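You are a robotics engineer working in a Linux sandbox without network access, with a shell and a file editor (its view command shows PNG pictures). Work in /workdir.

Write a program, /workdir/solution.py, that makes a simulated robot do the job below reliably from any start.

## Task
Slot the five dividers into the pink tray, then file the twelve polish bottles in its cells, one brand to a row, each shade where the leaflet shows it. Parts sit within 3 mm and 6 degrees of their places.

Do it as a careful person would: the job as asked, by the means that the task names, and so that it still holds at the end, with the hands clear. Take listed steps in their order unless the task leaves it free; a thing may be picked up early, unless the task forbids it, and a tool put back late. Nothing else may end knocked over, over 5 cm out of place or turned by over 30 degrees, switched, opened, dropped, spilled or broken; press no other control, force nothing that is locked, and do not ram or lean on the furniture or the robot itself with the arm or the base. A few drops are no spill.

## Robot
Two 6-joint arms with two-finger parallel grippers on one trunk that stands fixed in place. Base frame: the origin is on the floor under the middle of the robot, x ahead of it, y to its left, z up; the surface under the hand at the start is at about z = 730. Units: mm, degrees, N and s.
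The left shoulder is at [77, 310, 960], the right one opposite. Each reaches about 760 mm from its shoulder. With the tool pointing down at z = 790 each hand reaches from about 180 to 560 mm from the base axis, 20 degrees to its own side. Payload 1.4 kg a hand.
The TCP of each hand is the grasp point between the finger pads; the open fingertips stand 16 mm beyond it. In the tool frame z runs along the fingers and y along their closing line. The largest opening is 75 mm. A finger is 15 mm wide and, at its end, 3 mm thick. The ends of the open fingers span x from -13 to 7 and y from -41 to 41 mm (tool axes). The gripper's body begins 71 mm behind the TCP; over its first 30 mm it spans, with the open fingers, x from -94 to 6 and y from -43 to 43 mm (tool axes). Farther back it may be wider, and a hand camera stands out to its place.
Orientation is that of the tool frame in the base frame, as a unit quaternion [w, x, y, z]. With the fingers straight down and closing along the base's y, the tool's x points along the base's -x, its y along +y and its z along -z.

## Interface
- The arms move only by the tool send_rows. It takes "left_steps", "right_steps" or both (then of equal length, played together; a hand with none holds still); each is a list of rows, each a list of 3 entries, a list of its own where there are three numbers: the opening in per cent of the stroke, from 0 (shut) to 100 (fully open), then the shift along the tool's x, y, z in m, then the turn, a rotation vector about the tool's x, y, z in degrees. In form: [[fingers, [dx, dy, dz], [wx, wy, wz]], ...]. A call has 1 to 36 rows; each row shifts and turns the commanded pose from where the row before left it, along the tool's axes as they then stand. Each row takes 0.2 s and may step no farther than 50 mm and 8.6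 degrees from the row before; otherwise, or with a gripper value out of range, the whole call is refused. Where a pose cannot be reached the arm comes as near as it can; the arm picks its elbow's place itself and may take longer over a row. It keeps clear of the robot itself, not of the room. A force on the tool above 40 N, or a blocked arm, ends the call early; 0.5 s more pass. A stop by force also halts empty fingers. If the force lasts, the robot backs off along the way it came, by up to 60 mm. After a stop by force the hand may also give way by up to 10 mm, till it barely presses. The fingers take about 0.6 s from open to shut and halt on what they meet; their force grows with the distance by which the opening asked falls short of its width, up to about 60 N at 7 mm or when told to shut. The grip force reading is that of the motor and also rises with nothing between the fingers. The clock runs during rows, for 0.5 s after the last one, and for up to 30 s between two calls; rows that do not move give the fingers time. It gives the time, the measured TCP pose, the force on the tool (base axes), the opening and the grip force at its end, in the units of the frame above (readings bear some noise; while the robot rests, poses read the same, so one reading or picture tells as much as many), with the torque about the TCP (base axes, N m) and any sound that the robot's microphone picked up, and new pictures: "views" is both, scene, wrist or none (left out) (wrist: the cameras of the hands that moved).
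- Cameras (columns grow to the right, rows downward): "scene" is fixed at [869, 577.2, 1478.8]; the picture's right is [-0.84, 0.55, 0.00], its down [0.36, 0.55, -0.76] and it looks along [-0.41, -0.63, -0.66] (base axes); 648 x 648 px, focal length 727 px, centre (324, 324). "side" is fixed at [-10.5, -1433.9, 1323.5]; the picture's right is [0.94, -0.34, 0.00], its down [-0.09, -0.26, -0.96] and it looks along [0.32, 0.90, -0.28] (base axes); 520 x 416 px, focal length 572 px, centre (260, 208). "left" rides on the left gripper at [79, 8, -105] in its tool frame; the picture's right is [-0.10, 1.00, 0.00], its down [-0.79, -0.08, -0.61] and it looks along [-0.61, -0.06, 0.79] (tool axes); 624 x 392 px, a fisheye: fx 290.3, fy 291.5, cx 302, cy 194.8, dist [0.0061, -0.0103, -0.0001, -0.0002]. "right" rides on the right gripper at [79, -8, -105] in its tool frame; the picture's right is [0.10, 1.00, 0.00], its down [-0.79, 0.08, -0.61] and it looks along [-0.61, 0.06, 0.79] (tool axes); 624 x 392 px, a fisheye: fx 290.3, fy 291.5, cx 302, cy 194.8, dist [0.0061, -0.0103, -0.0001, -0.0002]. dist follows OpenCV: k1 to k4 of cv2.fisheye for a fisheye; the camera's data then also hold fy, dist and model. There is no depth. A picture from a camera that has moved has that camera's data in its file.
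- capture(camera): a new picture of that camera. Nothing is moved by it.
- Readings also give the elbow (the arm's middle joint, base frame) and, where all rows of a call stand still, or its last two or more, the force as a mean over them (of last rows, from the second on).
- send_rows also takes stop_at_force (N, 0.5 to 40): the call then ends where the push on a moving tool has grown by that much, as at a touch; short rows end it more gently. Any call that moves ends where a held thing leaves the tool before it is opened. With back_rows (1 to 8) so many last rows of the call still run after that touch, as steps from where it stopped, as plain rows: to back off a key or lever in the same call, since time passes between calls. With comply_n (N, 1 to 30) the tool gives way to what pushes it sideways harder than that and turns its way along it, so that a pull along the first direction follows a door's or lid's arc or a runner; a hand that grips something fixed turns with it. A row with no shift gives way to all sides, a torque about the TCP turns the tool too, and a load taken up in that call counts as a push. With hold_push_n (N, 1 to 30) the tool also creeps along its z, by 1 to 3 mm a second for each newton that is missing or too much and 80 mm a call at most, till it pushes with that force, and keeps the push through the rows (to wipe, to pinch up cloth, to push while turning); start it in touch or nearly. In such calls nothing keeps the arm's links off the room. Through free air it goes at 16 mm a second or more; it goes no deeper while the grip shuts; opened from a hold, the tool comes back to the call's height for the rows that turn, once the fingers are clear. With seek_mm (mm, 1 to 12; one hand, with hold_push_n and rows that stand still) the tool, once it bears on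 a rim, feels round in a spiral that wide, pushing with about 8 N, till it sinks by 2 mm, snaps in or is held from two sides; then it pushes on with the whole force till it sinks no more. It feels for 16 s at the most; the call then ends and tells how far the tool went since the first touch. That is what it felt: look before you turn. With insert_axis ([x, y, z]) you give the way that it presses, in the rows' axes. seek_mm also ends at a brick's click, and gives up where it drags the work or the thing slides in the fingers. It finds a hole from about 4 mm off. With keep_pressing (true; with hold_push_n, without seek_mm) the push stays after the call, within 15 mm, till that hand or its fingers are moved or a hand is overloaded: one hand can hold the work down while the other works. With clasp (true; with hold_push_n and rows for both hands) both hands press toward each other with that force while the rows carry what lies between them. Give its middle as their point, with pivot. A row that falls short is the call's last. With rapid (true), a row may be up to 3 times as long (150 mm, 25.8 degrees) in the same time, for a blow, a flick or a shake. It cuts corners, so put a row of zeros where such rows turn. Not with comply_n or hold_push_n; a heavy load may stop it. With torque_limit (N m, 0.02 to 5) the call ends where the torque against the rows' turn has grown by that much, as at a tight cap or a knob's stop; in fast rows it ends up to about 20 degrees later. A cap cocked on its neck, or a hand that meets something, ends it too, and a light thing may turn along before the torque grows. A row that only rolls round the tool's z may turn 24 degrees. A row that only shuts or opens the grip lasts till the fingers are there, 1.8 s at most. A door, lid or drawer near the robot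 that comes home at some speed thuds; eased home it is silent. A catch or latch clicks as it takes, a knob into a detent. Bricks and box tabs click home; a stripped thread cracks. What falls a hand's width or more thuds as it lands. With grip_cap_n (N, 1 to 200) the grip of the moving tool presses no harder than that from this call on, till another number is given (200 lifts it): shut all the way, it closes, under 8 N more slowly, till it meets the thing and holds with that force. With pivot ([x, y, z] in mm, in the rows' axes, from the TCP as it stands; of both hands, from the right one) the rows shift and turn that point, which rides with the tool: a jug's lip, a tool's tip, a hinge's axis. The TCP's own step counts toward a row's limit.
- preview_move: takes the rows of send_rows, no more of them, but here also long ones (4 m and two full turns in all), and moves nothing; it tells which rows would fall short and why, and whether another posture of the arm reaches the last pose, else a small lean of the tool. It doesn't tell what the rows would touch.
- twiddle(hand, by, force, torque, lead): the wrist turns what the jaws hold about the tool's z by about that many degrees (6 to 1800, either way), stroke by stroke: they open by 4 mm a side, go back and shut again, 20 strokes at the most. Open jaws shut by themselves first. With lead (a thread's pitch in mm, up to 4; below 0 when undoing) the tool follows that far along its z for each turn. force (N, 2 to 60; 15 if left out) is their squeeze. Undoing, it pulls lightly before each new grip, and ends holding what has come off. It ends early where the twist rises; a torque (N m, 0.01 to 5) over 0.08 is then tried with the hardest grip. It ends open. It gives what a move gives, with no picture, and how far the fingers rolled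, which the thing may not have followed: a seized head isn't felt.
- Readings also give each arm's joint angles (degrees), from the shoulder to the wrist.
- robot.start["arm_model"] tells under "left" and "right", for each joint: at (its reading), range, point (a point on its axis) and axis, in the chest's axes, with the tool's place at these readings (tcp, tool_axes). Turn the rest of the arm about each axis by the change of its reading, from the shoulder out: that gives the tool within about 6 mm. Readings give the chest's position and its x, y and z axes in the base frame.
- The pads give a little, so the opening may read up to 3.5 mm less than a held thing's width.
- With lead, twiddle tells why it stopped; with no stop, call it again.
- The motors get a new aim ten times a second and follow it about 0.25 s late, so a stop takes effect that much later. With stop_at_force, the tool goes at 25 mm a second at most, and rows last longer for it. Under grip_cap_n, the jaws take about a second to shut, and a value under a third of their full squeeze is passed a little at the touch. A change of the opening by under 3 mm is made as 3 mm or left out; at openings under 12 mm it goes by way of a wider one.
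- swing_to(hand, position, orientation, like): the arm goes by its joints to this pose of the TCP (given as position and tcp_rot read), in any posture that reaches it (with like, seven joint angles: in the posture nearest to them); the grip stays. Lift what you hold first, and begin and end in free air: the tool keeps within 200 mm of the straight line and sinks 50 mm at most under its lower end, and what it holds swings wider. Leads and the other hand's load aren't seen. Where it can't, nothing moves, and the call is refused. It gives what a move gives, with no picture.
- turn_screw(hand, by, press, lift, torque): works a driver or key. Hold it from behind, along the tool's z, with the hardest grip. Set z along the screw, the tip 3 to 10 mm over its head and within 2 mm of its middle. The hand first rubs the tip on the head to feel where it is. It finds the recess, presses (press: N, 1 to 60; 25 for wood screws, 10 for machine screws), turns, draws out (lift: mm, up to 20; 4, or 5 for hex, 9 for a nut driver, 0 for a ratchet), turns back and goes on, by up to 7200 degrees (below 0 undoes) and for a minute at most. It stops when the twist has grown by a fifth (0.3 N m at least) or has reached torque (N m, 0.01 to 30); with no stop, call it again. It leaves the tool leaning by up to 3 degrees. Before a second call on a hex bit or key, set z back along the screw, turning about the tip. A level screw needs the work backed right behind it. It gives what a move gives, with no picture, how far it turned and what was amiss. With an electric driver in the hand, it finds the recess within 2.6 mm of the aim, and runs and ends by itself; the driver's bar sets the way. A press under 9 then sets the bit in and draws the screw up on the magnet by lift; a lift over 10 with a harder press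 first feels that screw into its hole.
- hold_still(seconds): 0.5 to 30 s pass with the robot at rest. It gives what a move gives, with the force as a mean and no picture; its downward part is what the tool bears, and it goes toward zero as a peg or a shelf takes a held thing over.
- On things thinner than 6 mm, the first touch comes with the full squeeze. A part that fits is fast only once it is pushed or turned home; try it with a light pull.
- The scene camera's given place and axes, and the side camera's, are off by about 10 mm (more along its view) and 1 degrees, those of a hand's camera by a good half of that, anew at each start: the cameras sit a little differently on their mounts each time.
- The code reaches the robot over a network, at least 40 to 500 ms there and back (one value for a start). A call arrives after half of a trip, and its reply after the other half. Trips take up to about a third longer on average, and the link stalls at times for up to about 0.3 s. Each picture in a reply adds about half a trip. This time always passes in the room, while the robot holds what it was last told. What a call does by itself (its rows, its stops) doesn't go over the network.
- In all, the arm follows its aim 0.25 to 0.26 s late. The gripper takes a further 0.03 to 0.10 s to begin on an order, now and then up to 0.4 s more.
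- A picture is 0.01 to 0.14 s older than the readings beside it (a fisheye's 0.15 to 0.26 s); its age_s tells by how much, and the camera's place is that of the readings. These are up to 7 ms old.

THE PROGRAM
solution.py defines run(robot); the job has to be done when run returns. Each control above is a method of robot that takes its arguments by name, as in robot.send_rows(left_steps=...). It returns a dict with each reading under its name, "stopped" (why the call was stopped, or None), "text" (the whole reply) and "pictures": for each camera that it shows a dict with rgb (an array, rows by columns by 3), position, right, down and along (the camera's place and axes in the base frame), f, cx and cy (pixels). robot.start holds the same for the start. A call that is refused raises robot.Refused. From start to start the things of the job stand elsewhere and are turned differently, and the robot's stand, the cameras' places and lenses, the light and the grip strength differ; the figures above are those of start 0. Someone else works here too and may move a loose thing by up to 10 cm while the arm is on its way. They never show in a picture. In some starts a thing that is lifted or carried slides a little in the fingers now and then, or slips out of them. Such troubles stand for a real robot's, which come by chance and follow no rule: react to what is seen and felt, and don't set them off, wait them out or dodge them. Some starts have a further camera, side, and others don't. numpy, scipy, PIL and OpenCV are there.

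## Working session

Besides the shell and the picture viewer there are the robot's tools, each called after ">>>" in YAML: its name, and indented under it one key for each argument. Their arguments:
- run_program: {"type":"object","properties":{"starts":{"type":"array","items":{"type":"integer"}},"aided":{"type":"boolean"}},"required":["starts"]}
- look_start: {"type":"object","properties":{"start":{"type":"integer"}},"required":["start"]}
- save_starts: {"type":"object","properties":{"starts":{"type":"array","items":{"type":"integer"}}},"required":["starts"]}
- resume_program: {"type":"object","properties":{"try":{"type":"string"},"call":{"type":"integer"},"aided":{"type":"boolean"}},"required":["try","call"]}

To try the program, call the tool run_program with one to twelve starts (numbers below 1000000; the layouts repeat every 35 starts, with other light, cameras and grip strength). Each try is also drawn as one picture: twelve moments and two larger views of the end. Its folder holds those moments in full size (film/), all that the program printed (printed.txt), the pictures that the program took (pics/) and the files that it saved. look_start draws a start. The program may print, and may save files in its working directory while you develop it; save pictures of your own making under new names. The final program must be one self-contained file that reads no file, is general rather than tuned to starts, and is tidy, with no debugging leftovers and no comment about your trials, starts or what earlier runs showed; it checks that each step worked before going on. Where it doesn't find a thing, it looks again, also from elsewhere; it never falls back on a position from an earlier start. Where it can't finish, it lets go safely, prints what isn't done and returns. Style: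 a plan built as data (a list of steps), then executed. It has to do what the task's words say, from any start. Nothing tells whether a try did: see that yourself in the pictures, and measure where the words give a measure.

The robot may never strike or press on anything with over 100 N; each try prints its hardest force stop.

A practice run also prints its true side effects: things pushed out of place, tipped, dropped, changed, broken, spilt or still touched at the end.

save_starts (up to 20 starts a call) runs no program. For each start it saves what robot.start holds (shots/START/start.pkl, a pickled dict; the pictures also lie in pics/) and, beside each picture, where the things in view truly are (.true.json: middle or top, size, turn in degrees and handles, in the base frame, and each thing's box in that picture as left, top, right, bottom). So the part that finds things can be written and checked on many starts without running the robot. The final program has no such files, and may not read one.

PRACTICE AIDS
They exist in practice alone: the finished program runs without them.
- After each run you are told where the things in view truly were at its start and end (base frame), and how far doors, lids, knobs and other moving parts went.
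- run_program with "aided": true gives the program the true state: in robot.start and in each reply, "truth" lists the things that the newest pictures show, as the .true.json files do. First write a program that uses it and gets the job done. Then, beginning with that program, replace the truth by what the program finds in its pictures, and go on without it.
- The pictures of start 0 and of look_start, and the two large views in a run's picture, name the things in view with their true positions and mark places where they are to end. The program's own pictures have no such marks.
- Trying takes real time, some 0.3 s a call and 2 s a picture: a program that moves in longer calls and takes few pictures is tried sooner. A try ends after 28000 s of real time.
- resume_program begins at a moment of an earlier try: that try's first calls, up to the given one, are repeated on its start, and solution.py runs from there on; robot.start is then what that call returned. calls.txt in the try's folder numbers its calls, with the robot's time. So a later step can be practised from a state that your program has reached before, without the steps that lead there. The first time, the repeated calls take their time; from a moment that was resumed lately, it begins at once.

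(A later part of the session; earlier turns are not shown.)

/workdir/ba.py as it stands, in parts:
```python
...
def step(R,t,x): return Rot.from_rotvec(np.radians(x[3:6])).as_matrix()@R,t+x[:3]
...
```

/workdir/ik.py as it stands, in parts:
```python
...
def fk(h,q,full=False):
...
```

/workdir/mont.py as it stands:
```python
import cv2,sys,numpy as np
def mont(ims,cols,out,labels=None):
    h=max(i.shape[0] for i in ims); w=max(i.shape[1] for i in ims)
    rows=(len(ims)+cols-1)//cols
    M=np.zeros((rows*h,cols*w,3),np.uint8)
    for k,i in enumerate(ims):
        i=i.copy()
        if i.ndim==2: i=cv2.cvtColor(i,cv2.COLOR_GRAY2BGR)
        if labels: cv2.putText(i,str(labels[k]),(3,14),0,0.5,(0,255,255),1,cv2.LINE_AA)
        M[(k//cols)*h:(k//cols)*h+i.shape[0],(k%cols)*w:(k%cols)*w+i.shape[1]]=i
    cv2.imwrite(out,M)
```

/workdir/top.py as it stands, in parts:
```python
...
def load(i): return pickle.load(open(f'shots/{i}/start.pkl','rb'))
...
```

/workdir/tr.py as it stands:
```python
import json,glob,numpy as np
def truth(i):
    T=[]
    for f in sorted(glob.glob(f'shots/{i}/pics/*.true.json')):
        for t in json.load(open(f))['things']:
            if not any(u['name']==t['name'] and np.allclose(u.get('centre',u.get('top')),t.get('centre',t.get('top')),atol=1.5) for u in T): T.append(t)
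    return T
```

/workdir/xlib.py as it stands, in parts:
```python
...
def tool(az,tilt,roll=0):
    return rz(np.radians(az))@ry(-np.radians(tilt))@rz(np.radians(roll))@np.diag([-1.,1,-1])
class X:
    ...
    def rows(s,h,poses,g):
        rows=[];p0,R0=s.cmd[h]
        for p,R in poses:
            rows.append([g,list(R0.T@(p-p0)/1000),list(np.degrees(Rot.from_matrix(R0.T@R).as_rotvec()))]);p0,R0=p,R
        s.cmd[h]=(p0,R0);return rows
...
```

View /workdir/v/c.png

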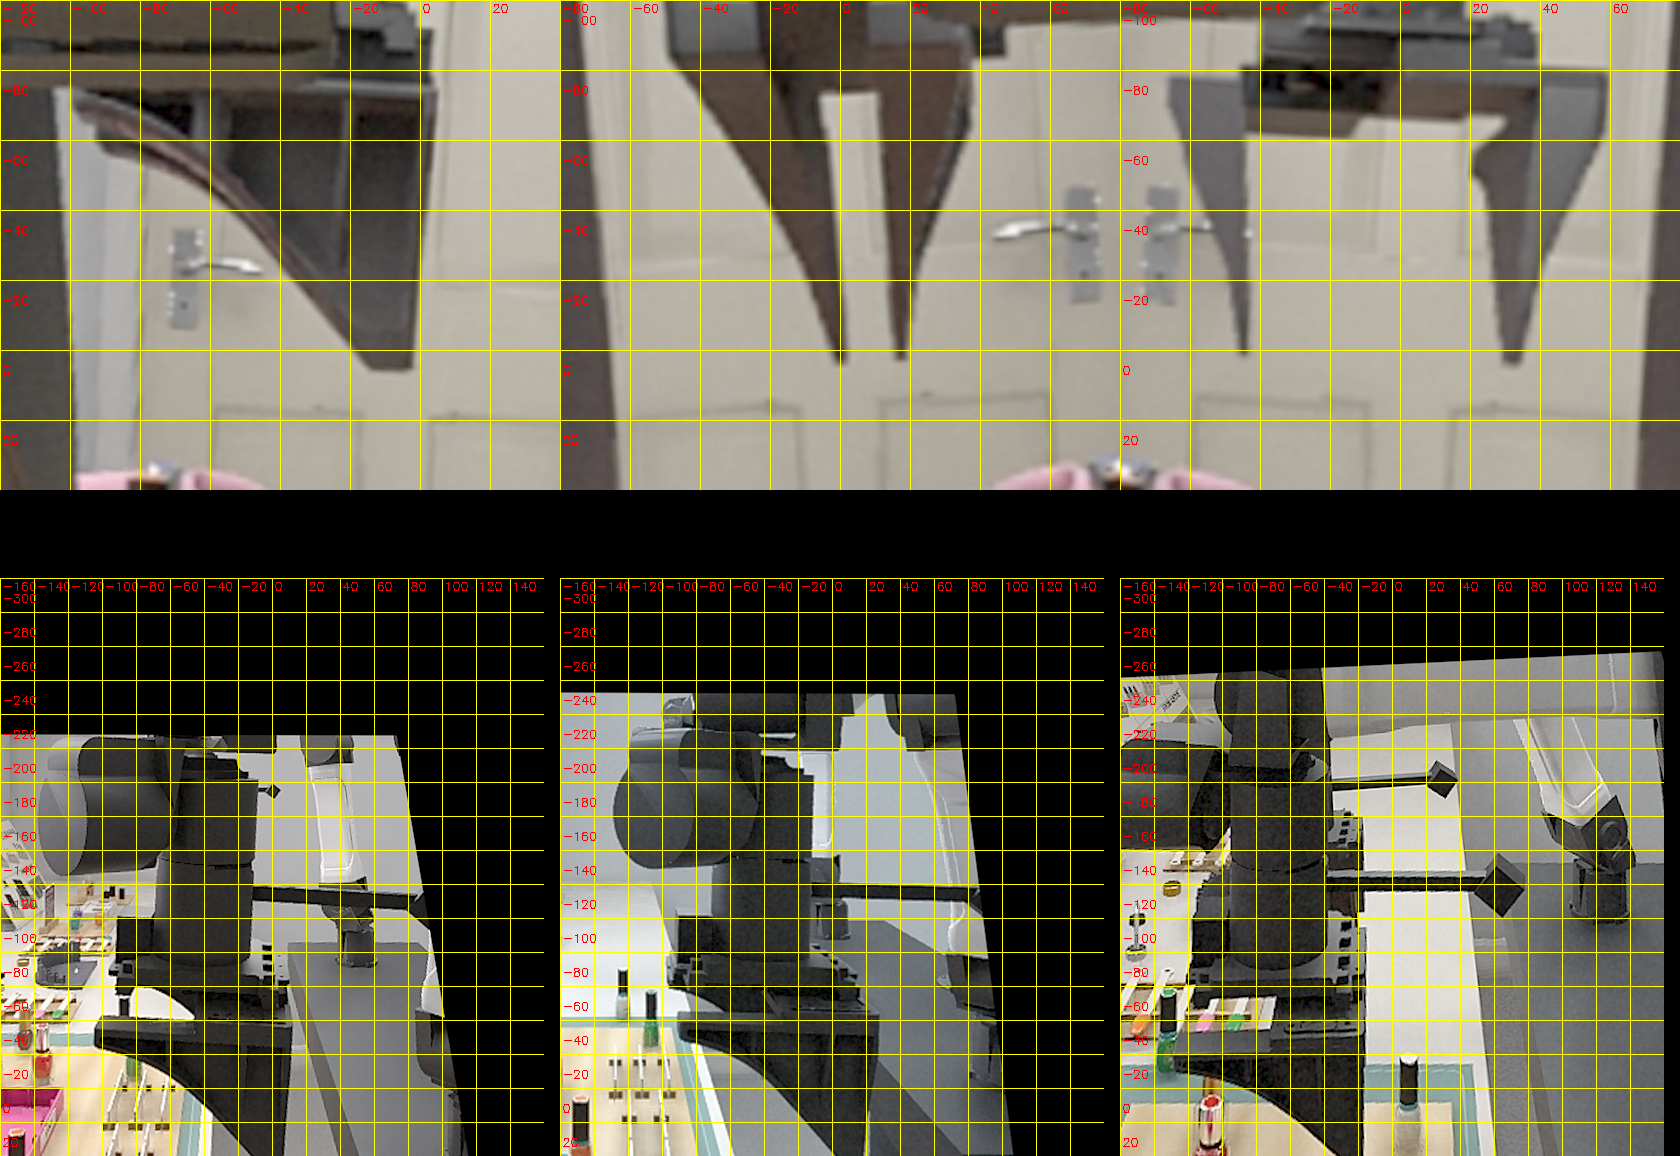

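```bash
cd /workdir
mkdir -p src; cat > src/a_geometry.py <<'E'
import itertools
from dataclasses import dataclass, field

import cv2
import numpy as np

# ---------------------------------------------------------------- geometry

X, Y, Z = np.eye(3)


def unit(v):
    v = np.asarray(v, float)
    return v / np.maximum(np.linalg.norm(v, axis=-1, keepdims=True), 1e-12)


def wrap(angle, period=360.0):
    return (angle + period / 2) % period - period / 2


def heading(angle):
    """Level unit vector(s) at an angle in degrees from the x axis."""
    a = np.radians(angle)
    return np.stack([np.cos(a), np.sin(a), np.zeros_like(a)], -1)


def bearing(v):
    return np.degrees(np.arctan2(v[..., 1], v[..., 0]))


def turn(axis, angle):
    """4x4 rotation(s) by degrees about coordinate axis 0, 1 or 2."""
    a = np.radians(np.asarray(angle, float))
    i, j = (axis + 1) % 3, (axis + 2) % 3
    T = np.zeros(a.shape + (4, 4))
    T[..., axis, axis] = T[..., 3, 3] = 1
    T[..., i, i] = T[..., j, j] = np.cos(a)
    T[..., j, i] = np.sin(a)
    T[..., i, j] = -np.sin(a)
    return T


def shift(v):
    v = np.asarray(v, float)
    T = np.broadcast_to(np.eye(4), v.shape[:-1] + (4, 4)).copy()
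    T[..., :3, 3] = v
    return T


def inverse(T):
    out = np.zeros_like(T)
    out[..., :3, :3] = np.swapaxes(T[..., :3, :3], -1, -2)
    out[..., :3, 3] = -np.einsum('...ji,...j->...i', T[..., :3, :3], T[..., :3, 3])
    out[..., 3, 3] = 1
    return out


def apply(T, points):
    """Points (m, 3) carried by one pose or by a stack of poses."""
    if T.ndim == 2:
        return points @ T[:3, :3].T + T[:3, 3]
    return points @ np.swapaxes(T[..., :3, :3], -1, -2) + T[..., None, :3, 3]


def nudged(T, step):
    """T shifted (mm) and turned about its own origin (degrees), in the outer frame's axes."""
    out = T.copy()
    out[:3, :3] = cv2.Rodrigues(np.radians(np.array(step[3:], float)))[0] @ T[:3, :3]
    out[:3, 3] += step[:3]
    return out


def difference(A, B):
    """The step for which nudged(B, step) is A."""
    R = A[:3, :3] @ B[:3, :3].T
    v = np.array([R[2, 1] - R[1, 2], R[0, 2] - R[2, 0], R[1, 0] - R[0, 1]]) / 2
    angle = np.arctan2(np.linalg.norm(v), (np.trace(R) - 1) / 2)
    w = unit(v) * angle if angle < 3 else cv2.Rodrigues(R)[0].ravel()
    return np.r_[A[:3, 3] - B[:3, 3], np.degrees(w)]


def frame(origin, x, y, z):
    T = shift(origin)
    u, _, vt = np.linalg.svd(np.stack([x, y, z], 1))
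    T[:3, :3] = u @ vt
    return T


def flat_pose(x, y, z, yaw):
    return shift([x, y, z]) @ turn(2, yaw)


def grid(*axes):
    return np.stack(np.meshgrid(*axes, indexing='ij'), -1).reshape(-1, len(axes)).astype(float)


# -------------------------------------------------------------- kinematics

SIDES = {'left': -1, 'right': 1}
JOINT_LOW = np.array([-148.0, -88, 2, -88, 2, -118])
JOINT_HIGH = np.array([173.0, 118, 175, 88, 178, 118])
UPPER_ARM, FOREARM, WRIST_LINK = 264.0, np.array([245.0, 0, 60]), 74.0
WRIST_TO_TOOL = shift([-44.0, 0, -166.3]) @ turn(1, 180)
STRAIGHT_ELBOW = np.degrees(np.arctan2(FOREARM[2], FOREARM[0]))


def shoulder(side):
    return np.array([60.0, -300.0 * side, 960.0])


def links(side, q):
    """Frames after each of the six joints and of the tool, for joint angles q (..., 6)."""
    q = np.moveaxis(np.asarray(q, float), -1, 0)
    moves = [shift(shoulder(side)) @ turn(2, side * q[0]),
             shift(20 * X) @ turn(1, q[1]),
             shift(UPPER_ARM * Z) @ turn(1, q[2] - 90),
             shift(FOREARM) @ turn(1, q[3] - 90),
             shift(-WRIST_LINK * Z) @ turn(0, -side * (q[4] - 90)),
             turn(2, -side * q[5]),
             WRIST_TO_TOOL]
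    return list(itertools.accumulate(moves, np.matmul))


def forward(side, q):
    return links(side, q)[-1]


def backward(side, T):
    """Elbow-up joint angles for tool pose(s) T; NaN where the arm is too short."""
    W = T @ inverse(WRIST_TO_TOOL)
    reach = W[..., :3, 3] - shoulder(side)
    swing = bearing(reach)
    R = turn(2, -swing) @ W
    pitch = np.degrees(np.arctan2(R[..., 0, 2], R[..., 2, 2]))
    lean = -np.degrees(np.arcsin(np.clip(R[..., 1, 2], -1, 1)))
    roll = bearing((turn(0, -lean) @ turn(1, -pitch) @ R)[..., :3, 0])
    r = np.hypot(reach[..., 0], reach[..., 1]) - 20 + WRIST_LINK * np.sin(np.radians(pitch))
    z = reach[..., 2] + WRIST_LINK * np.cos(np.radians(pitch))
    fore = np.linalg.norm(FOREARM)
    cosine = (r * r + z * z - UPPER_ARM ** 2 - fore ** 2) / (2 * UPPER_ARM * fore)
    bend = np.arccos(np.where(np.abs(cosine) <= 1, cosine, np.nan))
    lift = np.degrees(np.arctan2(r, z) - np.arctan2(fore * np.sin(bend), UPPER_ARM + fore * np.cos(bend)))
    elbow = np.degrees(bend) + STRAIGHT_ELBOW
    return np.stack([side * swing, lift, elbow, pitch + 180 - lift - elbow, 90 - side * lean, -side * roll], -1)


def hand_pose(point, azimuth, tilt=0.0, roll=0.0):
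    """Tool pose with the camera behind the fingers as seen along the azimuth.

    The fingers lean forward by tilt; roll then turns the tool about them."""
    return shift(point) @ turn(2, azimuth) @ turn(1, -np.asarray(tilt, float)) @ turn(2, roll) @ turn(1, 180)
E
cat > build.py <<'E'
import glob,sys
def build(out='solution.py',extra=None):
    s='\n\n'.join(open(f).read().rstrip('\n')+'\n' for f in sorted(glob.glob('/workdir/src/*.py')))
    if extra: s+='\n\n'+open(extra).read()
    open(out,'w').write(s)
if __name__=='__main__':
    build('/workdir/lib.py'); build('/workdir/solution.py',sys.argv[1] if len(sys.argv)>1 else None)
E
cat > x_collect.py <<'E'
import pickle,sys
from scipy.spatial.transform import Rotation as Rot
def run(robot):
    st=robot.start;LOG=[]
    rp=lambda r,h:shift(r[h+'_position'])@np.block([[Rot.from_quat(np.roll(r[h+'_tcp_rot'],-1)).as_matrix(),np.zeros((3,1))],[np.zeros((1,3)),np.ones((1,1))]])
    cmd={h:rp(st,h) for h in SIDES}
    seen=[]
    def note(r):
        for t in r.get('truth') or []:
            if not any(np.allclose(t['centre'],u['centre'],atol=3) for u in seen): seen.append(t)
    print(type(st['truth']),str(st['truth'])[:300])
    note(st)
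    def go(h,T,g=100,look=True,tag=''):
        s=SIDES[h];q0=backward(s,cmd[h]);q1=backward(s,T);d=difference(T,cmd[h])
        n=int(max(1,np.linalg.norm(d[:3])/35+1,np.abs(q1-q0).max()/5+1));rows=[]
        path=[forward(s,q0+(q1-q0)*k/n) for k in range(1,n+1)]
        if min(p[2,3] for p in path)<min(T[2,3],cmd[h][2,3])-8 : print('dips')
        for P in path+[T]*2:
            d=difference(P,cmd[h]);R=cmd[h][:3,:3];rows.append([g,list(R.T@d[:3]/1000),list(R.T@d[3:])]);cmd[h]=P
        while rows:
            r=robot.send_rows(**{h+'_steps':rows[:36]},views='wrist' if look and len(rows)<=36 else 'none');rows=rows[36:]
            if r['stopped'] or 'reach' in r['text']: print(r['text'][-400:])
        if look: note(r);LOG.append(dict(h=h,tag=tag,qc=q1,q0=q0,r={k:v for k,v in r.items() if k not in('text','truth')}))
    def ok(h,T):
        q=backward(SIDES[h],T);return np.all((q>JOINT_LOW+[0,0,22,3,3,3])&(q<JOINT_HIGH-3))
    def best(h,p,daz,t0=0):
        az=bearing(np.array(p)-shoulder(SIDES[h]))+daz
        for t in range(t0,46,5):
            if ok(h,hand_pose(p,az,t)): return hand_pose(p,az,t),t
        return None,99
    park={h:hand_pose([280,-400*SIDES[h],1000],0) for h in SIDES}
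    for h in SIDES: go(h,park[h],tag='park')
    o=np.array(min((t['centre'] for t in seen if t['name']=='long divider')));tray=o+[185,-70,0];tray[2]=0
    rng=np.random.default_rng(int(o[0]+o[1]+seen[-1]['centre'][0]))
    for h,s in SIDES.items():
        go(h,best(h,tray+[-110,-170*s,950],0)[0],tag='survey')
        go(h,best(h,tray+[20,-190*s,940],0,5)[0],tag='survey',g=50)
        for k,(dz,daz,g) in enumerate([(900,0,0),(870,-25,20),(870,35,100)]):
            T,t=best(h,tray+[rng.uniform(-40,20),rng.uniform(-40,40),dz],daz,int(rng.integers(0,3))*10)
            if T is not None: go(h,T,g,tag='tray')
        T=hand_pose(tray+[-150,-70*s,870],90*s,10)
        if ok(h,T): go(h,T,tag='div')
        B=[t for t in seen if 'bottle' in t['name'] and (t['centre'][1]<tray[1])==(s>0)]
        B.sort(key=lambda t:t['centre'][0])
        for b in B:
            for daz in(rng.uniform(-35,-5),rng.uniform(5,35)):
                p=np.array(b['centre']);p[2]=856
                for back in(0,20,40,60,80,100):
                    pp=p-back*heading(bearing(p-shoulder(s)));pp[0]=min(pp[0],o[0]+320)
                    T,t=best(h,pp,daz,int(rng.integers(0,3))*10)
                    if t<=30: break
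                if t<=30: go(h,T,tag='bottle')
        go(h,shift([0,0,60])@cmd[h] if ok(h,shift([0,0,60])@cmd[h]) else cmd[h],look=False)
        go(h,park[h],look=False)
    pickle.dump(dict(log=LOG,truth=seen),open('log.pkl','wb'))
E
python3 build.py x_collect.py; python3 -c "
from lib import *
import ik
rng=np.random.default_rng(0)
for h,s in SIDES.items():
  q=np.array([20,40,70,40,100,30.])+rng.uniform(-30,30,(5,6))
  T=forward(s,q);print(np.abs(backward(s,T)-q).max(),np.abs(T[0,:3,3]-ik.fk(h,q[0])[0]).max(),np.abs(T[0,:3,:3]-ik.fk(h,q[0])[1]).max())
import xlib;print(np.abs(hand_pose([0,0,0],20,30,10)[:3,:3]-xlib.tool(20,30,10)).max())
"
```

```text
9.237055564881302e-14 2.842170943040401e-14 3.0531133177191805e-16
9.237055564881302e-14 4.263256414560601e-14 2.220446049250313e-16
1.1102230246251565e-16
```

>>> run_program:
  starts: [101,102,105,109,110,111,117,124]
  aided: true

```text
start 101: the program ran to its end; ended at 106 s after 40 calls; force stops 0; side effects: none; picture: runs/008_start101/film.png
truly, at the start (base frame, mm): long divider middle [370.0, 120.0, 749.0], turned -90.0 degrees; long divider middle [407.0, 120.0, 749.0], turned -90.0 degrees; short divider middle [357.0, -50.0, 749.0], turned -90.0 degrees; short divider middle [390.0, -50.0, 749.0], turned -90.0 degrees; short divider middle [423.0, -50.0, 749.0], turned -90.0 degrees; polish bottle middle [540.0, -130.0, 776.0], turned -90.0 degrees; polish bottle middle [384.0, 315.0, 776.0], turned -152.0 degrees; polish bottle middle [614.0, -126.0, 776.0], turned -96.0 degrees; polish bottle middle [540.0, 275.0, 776.0], turned -76.0 degrees; polish bottle middle [490.0, 170.0, 778.0], turned 111.0 degrees; polish bottle middle [439.0, -245.0, 778.0], turned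 -124.0 degrees; polish bottle middle [610.0, 275.0, 778.0], turned -104.0 degrees; polish bottle middle [411.0, -142.0, 778.0], turned -124.0 degrees; polish bottle middle [713.0, -176.0, 766.0], turned -154.0 degrees; polish bottle middle [470.0, 275.0, 772.0], turned -83.0 degrees; polish bottle middle [592.0, -226.0, 772.0], turned 71.0 degrees
truly, at the end (base frame, mm): long divider middle [370.0, 120.0, 749.0], turned -90.0 degrees; long divider middle [407.0, 120.0, 749.0], turned -90.0 degrees; short divider middle [357.0, -50.0, 749.0], turned -90.0 degrees; short divider middle [390.0, -50.0, 749.0], turned -90.0 degrees; short divider middle [423.0, -50.0, 749.0], turned -90.0 degrees; polish bottle middle [540.0, -130.0, 776.0], turned -90.0 degrees; polish bottle middle [384.0, 315.0, 776.0], turned -152.0 degrees; polish bottle middle [614.0, -126.0, 776.0], turned -96.0 degrees; polish bottle middle [540.0, 275.0, 776.0], turned -76.0 degrees; polish bottle middle [490.0, 170.0, 778.0], turned 111.0 degrees; polish bottle middle [439.0, -245.0, 778.0], turned -124.0 degrees; polish bottle middle [610.0, 275.0, 778.0], turned -104.0 degrees; polish bottle middle [411.0, -142.0, 778.0], turned -124.0 degrees; polish bottle middle [713.0, -176.0, 766.0], turned -154.0 degrees; polish bottle middle [470.0, 275.0, 772.0], turned -83.0 degrees; polish bottle middle [592.0, -226.0, 772.0], turned 71.0 degrees
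<class 'list'> [{'name': 'long divider', 'centre': [370.0, 120.0, 749.0], 'size': [160.0, 2.0, 26.0], 'yaw': -90.0, 'tilt': 0, 'foot_top_z': [736.0, 762.0]}, {'name': 'long divider', 'centre': [407.0, 120.0, 749.0], 'size': [160.0, 2.0, 26.0], 'yaw': -90.0, 'tilt': 0, 'foot_top_z': [736.0, 762.0]}, {'name': 'short

start 102: the program ran to its end; ended at 112 s after 40 calls; force stops 0; side effects: none; picture: runs/008_start102/film.png
truly, at the start (base frame, mm): long divider middle [320.0, 70.0, 749.0], turned -90.0 degrees; long divider middle [357.0, 70.0, 749.0], turned -90.0 degrees; short divider middle [307.0, -100.0, 749.0], turned -90.0 degrees; short divider middle [340.0, -100.0, 749.0], turned -90.0 degrees; short divider middle [373.0, -100.0, 749.0], turned -90.0 degrees; polish bottle middle [659.0, -170.0, 748.0], turned 17.0 degrees; polish bottle middle [663.0, 99.0, 746.0], turned -64.0 degrees; polish bottle middle [543.0, -237.0, 776.0], turned 66.0 degrees; polish bottle middle [418.0, 221.0, 776.0], turned 179.0 degrees; polish bottle middle [395.0, 67.0, 778.0], turned -90.0 degrees; polish bottle middle [336.0, -231.0, 778.0], turned -153.0 degrees; polish bottle middle [427.0, 176.0, 778.0], turned 83.0 degrees; polish bottle middle [623.0, -340.0, 772.0], turned 1.0 degrees; polish bottle middle [598.0, -243.0, 772.0], turned -41.0 degrees; polish bottle middle [578.0, 178.0, 772.0], turned 109.0 degrees; polish bottle middle [486.0, -242.0, 772.0], turned -133.0 degrees
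truly, at the end (base frame, mm): long divider middle [320.0, 70.0, 749.0], turned -90.0 degrees; long divider middle [357.0, 70.0, 749.0], turned -90.0 degrees; short divider middle [307.0, -100.0, 749.0], turned -90.0 degrees; short divider middle [340.0, -100.0, 749.0], turned -90.0 degrees; short divider middle [373.0, -100.0, 749.0], turned -90.0 degrees; polish bottle middle [659.0, -170.0, 748.0], turned 17.0 degrees; polish bottle middle [663.0, 99.0, 746.0], turned -64.0 degrees; polish bottle middle [543.0, -237.0, 776.0], turned 66.0 degrees; polish bottle middle [418.0, 221.0, 776.0], turned 179.0 degrees; polish bottle middle [395.0, 67.0, 778.0], turned -90.0 degrees; polish bottle middle [336.0, -231.0, 778.0], turned -153.0 degrees; polish bottle middle [427.0, 176.0, 778.0], turned 83.0 degrees; polish bottle middle [623.0, -340.0, 772.0], turned 1.0 degrees; polish bottle middle [598.0, -243.0, 772.0], turned -41.0 degrees; polish bottle middle [578.0, 178.0, 772.0], turned 109.0 degrees; polish bottle middle [486.0, -242.0, 772.0], turned -133.0 degrees
<class 'list'> [{'name': 'long divider', 'centre': [320.0, 70.0, 749.0], 'size': [160.0, 2.0, 26.0], 'yaw': -90.0, 'tilt': 0, 'foot_top_z': [736.0, 762.0]}, {'name': 'long divider', 'centre': [357.0, 70.0, 749.0], 'size': [160.0, 2.0, 26.0], 'yaw': -90.0, 'tilt': 0, 'foot_top_z': [736.0, 762.0]}, {'name': 'short d

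start 105: the program ran to its end; ended at 113 s after 40 calls; force stops 0; side effects: none; picture: runs/008_start105/film.png
truly, at the start (base frame, mm): long divider middle [370.0, 70.0, 749.0], turned -90.0 degrees; long divider middle [407.0, 70.0, 749.0], turned -90.0 degrees; short divider middle [357.0, -100.0, 749.0], turned -90.0 degrees; short divider middle [390.0, -100.0, 749.0], turned -90.0 degrees; short divider middle [423.0, -100.0, 749.0], turned -90.0 degrees; polish bottle middle [672.0, -161.0, 770.0], turned 2.0 degrees; polish bottle middle [560.0, 125.0, 776.0], turned -5.0 degrees; polish bottle middle [553.0, -283.0, 776.0], turned -115.0 degrees; polish bottle middle [533.0, 198.0, 776.0], turned 99.0 degrees; polish bottle middle [470.0, 150.0, 778.0], turned -104.0 degrees; polish bottle middle [364.0, -259.0, 778.0], turned 21.0 degrees; polish bottle middle [561.0, 252.0, 778.0], turned -1.0 degrees; polish bottle middle [362.0, -206.0, 778.0], turned 114.0 degrees; polish bottle middle [644.0, -226.0, 772.0], turned -128.0 degrees; polish bottle middle [470.0, 225.0, 772.0], turned -83.0 degrees; polish bottle middle [578.0, -226.0, 772.0], turned -130.0 degrees
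truly, at the end (base frame, mm): long divider middle [370.0, 70.0, 749.0], turned -90.0 degrees; long divider middle [407.0, 70.0, 749.0], turned -90.0 degrees; short divider middle [357.0, -100.0, 749.0], turned -90.0 degrees; short divider middle [390.0, -100.0, 749.0], turned -90.0 degrees; short divider middle [423.0, -100.0, 749.0], turned -90.0 degrees; polish bottle middle [672.0, -161.0, 770.0], turned 2.0 degrees; polish bottle middle [560.0, 125.0, 776.0], turned -5.0 degrees; polish bottle middle [553.0, -283.0, 776.0], turned -115.0 degrees; polish bottle middle [533.0, 198.0, 776.0], turned 99.0 degrees; polish bottle middle [470.0, 150.0, 778.0], turned -104.0 degrees; polish bottle middle [364.0, -259.0, 778.0], turned 21.0 degrees; polish bottle middle [561.0, 252.0, 778.0], turned -1.0 degrees; polish bottle middle [362.0, -206.0, 778.0], turned 114.0 degrees; polish bottle middle [644.0, -226.0, 772.0], turned -128.0 degrees; polish bottle middle [470.0, 225.0, 772.0], turned -83.0 degrees; polish bottle middle [578.0, -226.0, 772.0], turned -130.0 degrees
<class 'list'> [{'name': 'long divider', 'centre': [370.0, 70.0, 749.0], 'size': [160.0, 2.0, 26.0], 'yaw': -90.0, 'tilt': 0, 'foot_top_z': [736.0, 762.0]}, {'name': 'long divider', 'centre': [407.0, 70.0, 749.0], 'size': [160.0, 2.0, 26.0], 'yaw': -90.0, 'tilt': 0, 'foot_top_z': [736.0, 762.0]}, {'name': 'short d

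start 109: the program crashed; ended at 71 s after 27 calls; force stops 0; side effects: none; picture: runs/008_start109/film.png
truly, at the start (base frame, mm): long divider middle [270.0, 20.0, 749.0], turned -90.0 degrees; long divider middle [307.0, 20.0, 749.0], turned -90.0 degrees; short divider middle [257.0, -150.0, 749.0], turned -90.0 degrees; short divider middle [290.0, -150.0, 749.0], turned -90.0 degrees; short divider middle [323.0, -150.0, 749.0], turned -90.0 degrees; polish bottle middle [440.0, -230.0, 776.0], turned -90.0 degrees; polish bottle middle [516.0, 86.0, 776.0], turned 31.0 degrees; polish bottle middle [441.0, -318.0, 776.0], turned -104.0 degrees; polish bottle middle [510.0, 153.0, 776.0], turned -39.0 degrees; polish bottle middle [370.0, 100.0, 778.0], turned -104.0 degrees; polish bottle middle [302.0, -351.0, 778.0], turned -53.0 degrees; polish bottle middle [533.0, 216.0, 778.0], turned 22.0 degrees; polish bottle middle [491.0, -411.0, 742.0], turned -180.0 degrees; polish bottle middle [615.0, -322.0, 743.0], turned -155.0 degrees; polish bottle middle [391.0, 157.0, 772.0], turned 72.0 degrees; polish bottle middle [536.0, -239.0, 772.0], turned -38.0 degrees
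truly, at the end (base frame, mm): long divider middle [270.0, 20.0, 749.0], turned -90.0 degrees; long divider middle [307.0, 20.0, 749.0], turned -90.0 degrees; short divider middle [257.0, -150.0, 749.0], turned -90.0 degrees; short divider middle [290.0, -150.0, 749.0], turned -90.0 degrees; short divider middle [323.0, -150.0, 749.0], turned -90.0 degrees; polish bottle middle [440.0, -230.0, 776.0], turned -90.0 degrees; polish bottle middle [516.0, 86.0, 776.0], turned 31.0 degrees; polish bottle middle [441.0, -318.0, 776.0], turned -104.0 degrees; polish bottle middle [510.0, 153.0, 776.0], turned -39.0 degrees; polish bottle middle [370.0, 100.0, 778.0], turned -104.0 degrees; polish bottle middle [302.0, -351.0, 778.0], turned -53.0 degrees; polish bottle middle [533.0, 216.0, 778.0], turned 22.0 degrees; polish bottle middle [491.0, -411.0, 742.0], turned -180.0 degrees; polish bottle middle [615.0, -322.0, 743.0], turned -155.0 degrees; polish bottle middle [391.0, 157.0, 772.0], turned 72.0 degrees; polish bottle middle [536.0, -239.0, 772.0], turned -38.0 degrees
<class 'list'> [{'name': 'long divider', 'centre': [270.0, 20.0, 749.0], 'size': [160.0, 2.0, 26.0], 'yaw': -90.0, 'tilt': 0, 'foot_top_z': [736.0, 762.0]}, {'name': 'long divider', 'centre': [307.0, 20.0, 749.0], 'size': [160.0, 2.0, 26.0], 'yaw': -90.0, 'tilt': 0, 'foot_top_z': [736.0, 762.0]}, {'name': 'short d
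Traceback (most recent call last):
  File "solution.py", line 205, in run
    if t<=30: go(h,T,tag='bottle')
              ~~^^^^^^^^^^^^^^^^^^
  File "solution.py", line 174, in go
    r=robot.send_rows(**{h+'_steps':rows[:36]},views='wrist' if look and len(rows)<=36 else 'none');rows=rows[36:]
Refused: row 1 steps farther than a row can; nothing moved

start 110: the program ran to its end; ended at 109 s after 40 calls; force stops 0; side effects: none; picture: runs/008_start110/film.png
truly, at the start (base frame, mm): long divider middle [320.0, 20.0, 749.0], turned -90.0 degrees; long divider middle [357.0, 20.0, 749.0], turned -90.0 degrees; short divider middle [307.0, -150.0, 749.0], turned -90.0 degrees; short divider middle [340.0, -150.0, 749.0], turned -90.0 degrees; short divider middle [373.0, -150.0, 749.0], turned -90.0 degrees; polish bottle middle [515.0, -254.0, 776.0], turned -155.0 degrees; polish bottle middle [666.0, 58.0, 745.0], turned -134.0 degrees; polish bottle middle [658.0, -203.0, 745.0], turned 106.0 degrees; polish bottle middle [476.0, 186.0, 776.0], turned -58.0 degrees; polish bottle middle [387.0, 61.0, 778.0], turned 90.0 degrees; polish bottle middle [374.0, -299.0, 778.0], turned -88.0 degrees; polish bottle middle [530.0, 194.0, 778.0], turned 88.0 degrees; polish bottle middle [580.0, -412.0, 772.0], turned 13.0 degrees; polish bottle middle [643.0, -284.0, 766.0], turned -51.0 degrees; polish bottle middle [385.0, 166.0, 772.0], turned -87.0 degrees; polish bottle middle [501.0, -313.0, 772.0], turned -8.0 degrees
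truly, at the end (base frame, mm): long divider middle [320.0, 20.0, 749.0], turned -90.0 degrees; long divider middle [357.0, 20.0, 749.0], turned -90.0 degrees; short divider middle [307.0, -150.0, 749.0], turned -90.0 degrees; short divider middle [340.0, -150.0, 749.0], turned -90.0 degrees; short divider middle [373.0, -150.0, 749.0], turned -90.0 degrees; polish bottle middle [515.0, -254.0, 776.0], turned -155.0 degrees; polish bottle middle [666.0, 58.0, 745.0], turned -134.0 degrees; polish bottle middle [658.0, -203.0, 745.0], turned 106.0 degrees; polish bottle middle [476.0, 186.0, 776.0], turned -58.0 degrees; polish bottle middle [387.0, 61.0, 778.0], turned 90.0 degrees; polish bottle middle [374.0, -299.0, 778.0], turned -88.0 degrees; polish bottle middle [530.0, 194.0, 778.0], turned 88.0 degrees; polish bottle middle [580.0, -412.0, 772.0], turned 13.0 degrees; polish bottle middle [643.0, -284.0, 766.0], turned -51.0 degrees; polish bottle middle [385.0, 166.0, 772.0], turned -87.0 degrees; polish bottle middle [501.0, -313.0, 772.0], turned -8.0 degrees
<class 'list'> [{'name': 'long divider', 'centre': [320.0, 20.0, 749.0], 'size': [160.0, 2.0, 26.0], 'yaw': -90.0, 'tilt': 0, 'foot_top_z': [736.0, 762.0]}, {'name': 'long divider', 'centre': [357.0, 20.0, 749.0], 'size': [160.0, 2.0, 26.0], 'yaw': -90.0, 'tilt': 0, 'foot_top_z': [736.0, 762.0]}, {'name': 'short d

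start 111: the program ran to its end; ended at 124 s after 38 calls; force stops 0; side effects: none; picture: runs/008_start111/film.png
truly, at the start (base frame, mm): long divider middle [420.0, 120.0, 749.0], turned -90.0 degrees; long divider middle [457.0, 120.0, 749.0], turned -90.0 degrees; short divider middle [407.0, -50.0, 749.0], turned -90.0 degrees; short divider middle [440.0, -50.0, 749.0], turned -90.0 degrees; short divider middle [473.0, -50.0, 749.0], turned -90.0 degrees; polish bottle middle [620.0, -153.0, 776.0], turned -13.0 degrees; polish bottle middle [401.0, 262.0, 776.0], turned -14.0 degrees; polish bottle middle [590.0, -205.0, 776.0], turned -104.0 degrees; polish bottle middle [561.0, 309.0, 776.0], turned -130.0 degrees; polish bottle middle [516.0, 180.0, 778.0], turned -33.0 degrees; polish bottle middle [424.0, -242.0, 778.0], turned -162.0 degrees; polish bottle middle [682.0, 315.0, 778.0], turned 21.0 degrees; polish bottle middle [488.0, -140.0, 778.0], turned 100.0 degrees; polish bottle middle [751.0, -220.0, 743.0], turned -29.0 degrees; polish bottle middle [484.0, 254.0, 772.0], turned 133.0 degrees; polish bottle middle [688.0, -154.0, 772.0], turned 93.0 degrees
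truly, at the end (base frame, mm): long divider middle [420.0, 120.0, 749.0], turned -90.0 degrees; long divider middle [457.0, 120.0, 749.0], turned -90.0 degrees; short divider middle [407.0, -50.0, 749.0], turned -90.0 degrees; short divider middle [440.0, -50.0, 749.0], turned -90.0 degrees; short divider middle [473.0, -50.0, 749.0], turned -90.0 degrees; polish bottle middle [620.0, -153.0, 776.0], turned -13.0 degrees; polish bottle middle [401.0, 262.0, 776.0], turned -14.0 degrees; polish bottle middle [590.0, -205.0, 776.0], turned -104.0 degrees; polish bottle middle [561.0, 309.0, 776.0], turned -130.0 degrees; polish bottle middle [516.0, 180.0, 778.0], turned -33.0 degrees; polish bottle middle [424.0, -242.0, 778.0], turned -162.0 degrees; polish bottle middle [682.0, 315.0, 778.0], turned 21.0 degrees; polish bottle middle [488.0, -140.0, 778.0], turned 100.0 degrees; polish bottle middle [751.0, -220.0, 743.0], turned -29.0 degrees; polish bottle middle [484.0, 254.0, 772.0], turned 133.0 degrees; polish bottle middle [688.0, -154.0, 772.0], turned 93.0 degrees
<class 'list'> [{'name': 'long divider', 'centre': [420.0, 120.0, 749.0], 'size': [160.0, 2.0, 26.0], 'yaw': -90.0, 'tilt': 0, 'foot_top_z': [736.0, 762.0]}, {'name': 'long divider', 'centre': [457.0, 120.0, 749.0], 'size': [160.0, 2.0, 26.0], 'yaw': -90.0, 'tilt': 0, 'foot_top_z': [736.0, 762.0]}, {'name': 'short
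dips

start 117: the program crashed; ended at 25 s after 9 calls; force stops 0; side effects: none; picture: runs/008_start117/film.png
truly, at the start (base frame, mm): long divider middle [370.0, 70.0, 749.0], turned -90.0 degrees; long divider middle [407.0, 70.0, 749.0], turned -90.0 degrees; short divider middle [357.0, -100.0, 749.0], turned -90.0 degrees; short divider middle [390.0, -100.0, 749.0], turned -90.0 degrees; short divider middle [423.0, -100.0, 749.0], turned -90.0 degrees; polish bottle middle [720.0, -154.0, 746.0], turned 82.0 degrees; polish bottle middle [652.0, 55.0, 776.0], turned -14.0 degrees; polish bottle middle [729.0, -247.0, 746.0], turned -62.0 degrees; polish bottle middle [553.0, 241.0, 776.0], turned 109.0 degrees; polish bottle middle [462.0, -11.0, 778.0], turned -91.0 degrees; polish bottle middle [388.0, -338.0, 772.0], turned -39.0 degrees; polish bottle middle [642.0, 225.0, 778.0], turned 167.0 degrees; polish bottle middle [517.0, -349.0, 772.0], turned -17.0 degrees; polish bottle middle [580.0, -286.0, 772.0], turned -142.0 degrees; polish bottle middle [435.0, 232.0, 772.0], turned -173.0 degrees; polish bottle middle [707.0, -285.0, 743.0], turned 1.0 degrees
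truly, at the end (base frame, mm): long divider middle [370.0, 70.0, 749.0], turned -90.0 degrees; long divider middle [407.0, 70.0, 749.0], turned -90.0 degrees; short divider middle [357.0, -100.0, 749.0], turned -90.0 degrees; short divider middle [390.0, -100.0, 749.0], turned -90.0 degrees; short divider middle [423.0, -100.0, 749.0], turned -90.0 degrees; polish bottle middle [720.0, -154.0, 746.0], turned 82.0 degrees; polish bottle middle [652.0, 55.0, 776.0], turned -14.0 degrees; polish bottle middle [729.0, -247.0, 746.0], turned -62.0 degrees; polish bottle middle [553.0, 241.0, 776.0], turned 109.0 degrees; polish bottle middle [462.0, -11.0, 778.0], turned -91.0 degrees; polish bottle middle [388.0, -338.0, 772.0], turned -39.0 degrees; polish bottle middle [642.0, 225.0, 778.0], turned 167.0 degrees; polish bottle middle [517.0, -349.0, 772.0], turned -17.0 degrees; polish bottle middle [580.0, -286.0, 772.0], turned -142.0 degrees; polish bottle middle [435.0, 232.0, 772.0], turned -173.0 degrees; polish bottle middle [707.0, -285.0, 743.0], turned 1.0 degrees
<class 'list'> [{'name': 'long divider', 'centre': [370.0, 70.0, 749.0], 'size': [160.0, 2.0, 26.0], 'yaw': -90.0, 'tilt': 0, 'foot_top_z': [736.0, 762.0]}, {'name': 'long divider', 'centre': [407.0, 70.0, 749.0], 'size': [160.0, 2.0, 26.0], 'yaw': -90.0, 'tilt': 0, 'foot_top_z': [736.0, 762.0]}, {'name': 'short d
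Traceback (most recent call last):
  File "solution.py", line 205, in run
    if t<=30: go(h,T,tag='bottle')
              ~~^^^^^^^^^^^^^^^^^^
  File "solution.py", line 174, in go
    r=robot.send_rows(**{h+'_steps':rows[:36]},views='wrist' if look and len(rows)<=36 else 'none');rows=rows[36:]
Refused: row 1 steps farther than a row can; nothing moved

start 124: the program ran to its end; ended at 113 s after 40 calls; force stops 0; side effects: none; picture: runs/008_start124/film.png
truly, at the start (base frame, mm): long divider middle [320.0, 170.0, 749.0], turned -90.0 degrees; long divider middle [357.0, 170.0, 749.0], turned -90.0 degrees; short divider middle [307.0, 0.0, 749.0], turned -90.0 degrees; short divider middle [340.0, 0.0, 749.0], turned -90.0 degrees; short divider middle [373.0, 0.0, 749.0], turned -90.0 degrees; polish bottle middle [548.0, -95.0, 776.0], turned -142.0 degrees; polish bottle middle [407.0, 13.0, 776.0], turned -7.0 degrees; polish bottle middle [531.0, -152.0, 776.0], turned 163.0 degrees; polish bottle middle [490.0, 325.0, 776.0], turned -76.0 degrees; polish bottle middle [394.0, 208.0, 778.0], turned -138.0 degrees; polish bottle middle [360.0, -165.0, 778.0], turned -63.0 degrees; polish bottle middle [540.0, 320.0, 778.0], turned 81.0 degrees; polish bottle middle [668.0, -202.0, 742.0], turned 89.0 degrees; polish bottle middle [645.0, -112.0, 755.0], turned 168.0 degrees; polish bottle middle [436.0, 307.0, 772.0], turned 22.0 degrees; polish bottle middle [602.0, -149.0, 772.0], turned 42.0 degrees
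truly, at the end (base frame, mm): long divider middle [320.0, 170.0, 749.0], turned -90.0 degrees; long divider middle [357.0, 170.0, 749.0], turned -90.0 degrees; short divider middle [307.0, 0.0, 749.0], turned -90.0 degrees; short divider middle [340.0, 0.0, 749.0], turned -90.0 degrees; short divider middle [373.0, 0.0, 749.0], turned -90.0 degrees; polish bottle middle [548.0, -95.0, 776.0], turned -142.0 degrees; polish bottle middle [407.0, 13.0, 776.0], turned -7.0 degrees; polish bottle middle [531.0, -152.0, 776.0], turned 163.0 degrees; polish bottle middle [490.0, 325.0, 776.0], turned -76.0 degrees; polish bottle middle [394.0, 208.0, 778.0], turned -138.0 degrees; polish bottle middle [360.0, -165.0, 778.0], turned -63.0 degrees; polish bottle middle [540.0, 320.0, 778.0], turned 81.0 degrees; polish bottle middle [668.0, -202.0, 742.0], turned 89.0 degrees; polish bottle middle [645.0, -112.0, 755.0], turned 168.0 degrees; polish bottle middle [436.0, 307.0, 772.0], turned 22.0 degrees; polish bottle middle [602.0, -149.0, 772.0], turned 42.0 degrees
<class 'list'> [{'name': 'long divider', 'centre': [320.0, 170.0, 749.0], 'size': [160.0, 2.0, 26.0], 'yaw': -90.0, 'tilt': 0, 'foot_top_z': [736.0, 762.0]}, {'name': 'long divider', 'centre': [357.0, 170.0, 749.0], 'size': [160.0, 2.0, 26.0], 'yaw': -90.0, 'tilt': 0, 'foot_top_z': [736.0, 762.0]}, {'name': 'short
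```

```bash
cd /workdir
cat > src/b_view.py <<'E'
# ------------------------------------------------------------------ views

CAMERA_AXES = ('right', 'down', 'along')


class View:
    """One picture with its lens and its camera's pose."""

    def __init__(self, picture):
        self.rgb = np.ascontiguousarray(picture['rgb'])
        self.pose = frame(picture['position'], *(picture[k] for k in CAMERA_AXES))
        self.focal = np.array([picture['f'], picture.get('fy', picture['f'])])
        self.centre = np.array([picture['cx'], picture['cy']])
        self.dist = picture['dist'] if picture.get('model') == 'fisheye' else None
        self.gain = np.ones(3, np.float32)
        self.clear = np.zeros(self.rgb.shape[:2], np.uint8)
        self.clear[2:-2, 2:-2] = 1
        if self.dist is not None:
            rows, columns = np.ogrid[:self.rgb.shape[0], :self.rgb.shape[1]]
            self.clear[np.hypot(columns - self.centre[0], rows - self.centre[1]) > 1.05 * self.focal[0]] = 0

    @property
    def eye(self):
        return self.pose[:3, 3]

    def project(self, points, pose=None):
        pose = self.pose if pose is None else pose
        d = (points - pose[:3, 3]) @ pose[:3, :3]
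        if self.dist is None:
            scale = 1 / np.maximum(d[..., 2], 1e-3)
        else:
            r = np.maximum(np.hypot(d[..., 0], d[..., 1]), 1e-9)
            angle = np.minimum(np.arctan2(r, d[..., 2]), 1.6)
            a2, k = angle * angle, self.dist
            scale = angle * (1 + a2 * (k[0] + a2 * (k[1] + a2 * (k[2] + a2 * k[3])))) / r
        return self.centre + self.focal * d[..., :2] * scale[..., None]

    def lookup(self, image, pixels, mode=cv2.INTER_LINEAR):
        """Values of an image of this view's size at pixels (..., 2); zero outside it."""
        flat = pixels.reshape(-1, 2).astype(np.float32)
        count = len(flat)
        padded = np.zeros((max(1, -(-count // 1024)) * 1024, 2), np.float32)
        padded[:count] = flat
        values = cv2.remap(image, padded.reshape(-1, 1024, 2), None, mode)
        return values.reshape((-1,) + image.shape[2:])[:count].reshape(pixels.shape[:-1] + image.shape[2:])

    def colours(self, pixels):
        return self.lookup(self.rgb, pixels).astype(np.float32) * self.gain

    def shows(self, pixels):
        return self.lookup(self.clear, pixels, cv2.INTER_NEAREST) > 0

    def scale_at(self, point):
        """Pixels per millimetre at a point."""
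        return self.focal[0] / np.linalg.norm(point - self.eye)


@dataclass
class Outline:
    """Points on a model's edges, the edges' directions, and the side on which the model lies."""
    points: np.ndarray
    along: np.ndarray
    inward: np.ndarray
    kinds: np.ndarray

    @staticmethod
    def line(a, b, inward, kind, spacing=4.0, trim=2.0):
        a, b = np.asarray(a, float), np.asarray(b, float)
        length = np.linalg.norm(b - a)
        at = np.linspace(trim, length - trim, max(2, int(length / spacing)))[:, None]
        along = np.tile((b - a) / length, (len(at), 1))
        return Outline(a + at * along, along, np.tile(np.asarray(inward, float), (len(at), 1)), np.full(len(at), kind))

    @staticmethod
    def join(parts):
        return Outline(*(np.concatenate([getattr(p, k) for p in parts]) for k in ('points', 'along', 'inward', 'kinds')))

    def placed(self, T):
        return Outline(apply(T, self.points), self.along @ T[:3, :3].T, self.inward @ T[:3, :3].T, self.kinds)

    def only(self, keep):
        return Outline(self.points[keep], self.along[keep], self.inward[keep], self.kinds[keep])


class Profiles:
    """Colours on short lines across an outline, at half-pixel steps from outside to inside."""
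    PAD = 8

    def __init__(self, view, outline, reach):
        self.pixels = view.project(outline.points)
        tangent = unit(view.project(outline.points + 0.1 * outline.along) - self.pixels)
        self.normals = np.stack([-tangent[:, 1], tangent[:, 0]], 1)
        inward = view.project(outline.points + 0.1 * outline.inward) - self.pixels
        self.normals *= np.where((inward * self.normals).sum(1) < 0, -1, 1)[:, None]
        steps = int(np.ceil(2 * reach)) + self.PAD
        offsets = np.arange(-steps, steps + 1) / 2
        self.lines = self.pixels[:, None] + offsets[None, :, None] * self.normals[:, None]
        self.colours = view.colours(self.lines)
        self.offsets = offsets[self.PAD:-self.PAD]
        shown = view.shows(self.lines)
        self.shown = self.at(shown, -4) & self.at(shown, 4)

    def at(self, values, half_pixels):
        """Values along the lines, taken that much farther inside than each candidate offset."""
        return values[:, self.PAD + half_pixels:values.shape[1] - self.PAD + half_pixels]

    def rise(self, values, half_pixels=2):
        return self.at(values, half_pixels) - self.at(values, -half_pixels)

    def best(self, score, least):
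        """Which lines hold an edge, and the pixel at which each has it."""
        score = score * self.shown
        peak = score.argmax(1)
        top = score.max(1, keepdims=True)
        near = np.abs(np.arange(score.shape[1]) - peak[:, None]) <= 5
        weight = np.maximum(score - 0.6 * top, 0) * near
        offset = (weight * self.offsets).sum(1) / np.maximum(weight.sum(1), 1e-9)
        found = (top[:, 0] > least) & (peak > 0) & (peak < score.shape[1] - 1)
        return found, self.pixels + offset[:, None] * self.normals


def solve(residuals, x, prior, softness, noise=1.0, rounds=4):
    """Robust Gauss-Newton fit of x, which a prior (an information matrix) draws toward zero.

    Returns x, its information matrix and the residuals that are left."""
    x = np.array(x, float)
    for _ in range(rounds):
        r = residuals(x)
        J = np.stack([(residuals(x + step) - r) / 0.01 for step in 0.01 * np.eye(len(x))], 1)
        weight = 1 / (1 + (r / softness) ** 2) / noise ** 2
        information = J.T @ (J * weight[:, None]) + prior
        x -= np.linalg.solve(information, J.T @ (weight * r) + prior @ x)
    return x, information, residuals(x)


def loose(*deviations):
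    """Information matrix of independent values with these standard deviations."""
    return np.diag(1 / np.square(np.hstack(deviations).astype(float)))
E
python3 build.py; cat > t_col.py <<'E'
from lib import *
from top import load,truth
np.set_printoptions(precision=2,suppress=True,linewidth=200)
W=[];M=[];T=[]
for i in range(40):
    s=load(i);o=np.array(truth(i)[0]['centre']) ;o=np.array(min(t['centre'] for t in truth(i) if t['name']=='long divider'))
    for c in('scene','left','right'):
        v=View(s['pictures'][c]);out=[]
        for P in(grid(np.arange(60,250,10),np.r_[-300:-190:10,60:180:10],[736]),grid(np.arange(310,350,5),np.r_[-380:200:10],[730]),grid(np.arange(160,220,5),np.r_[-120:-20:5],[750])):
            uv=v.project(P+[o[0],o[1],0]);col=v.colours(uv)[v.shows(uv)];col=col[col.max(1)>70]
            out.append(np.median(col,0) if len(col)>80 else np.full(3,np.nan))
        W.append(out[0]);M.append(out[1]);T.append(out[2])
for n,A in(('wood',W),('mat',M),('tray',T)):
    A=np.array(A);A=A[~np.isnan(A[:,0])];L=np.log(A)
    print(n,len(A),np.percentile(A,[2,10,50,90,98],axis=0).tolist(),'\n r-g',np.percentile(L[:,0]-L[:,1],[2,10,50,90,98]),'b-g',np.percentile(L[:,2]-L[:,1],[2,10,50,90,98]))
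E
python3 t_col.py
```

```text
wood 120 [[159.38, 135.38, 100.38], [170.6, 143.7, 107.9], [192.0, 167.0, 127.25], [221.0, 187.10000000000002, 145.0], [242.86, 205.65000000000003, 159.10000000000002]] 
 r-g [0.1  0.12 0.16 0.2  0.25] b-g [-0.35 -0.31 -0.27 -0.24 -0.2 ]
mat 120 [[73.0, 98.69, 96.0], [80.0, 109.0, 105.95], [97.0, 127.0, 123.0], [120.50000000000004, 146.0, 140.5], [149.81, 158.0, 151.48000000000002]] 
 r-g [-0.34 -0.32 -0.28 -0.15  0.06] b-g [-0.12 -0.07 -0.03  0.    0.  ]
tray 112 [[119.74000000000001, 36.71, 72.29], [181.05, 57.0, 108.30000000000001], [220.0, 78.25, 142.0], [246.95, 103.0, 166.0], [254.78, 118.34, 184.56]] 
 r-g [0.7  0.81 1.08 1.24 1.3 ] b-g [0.39 0.45 0.58 0.74 0.79]
```

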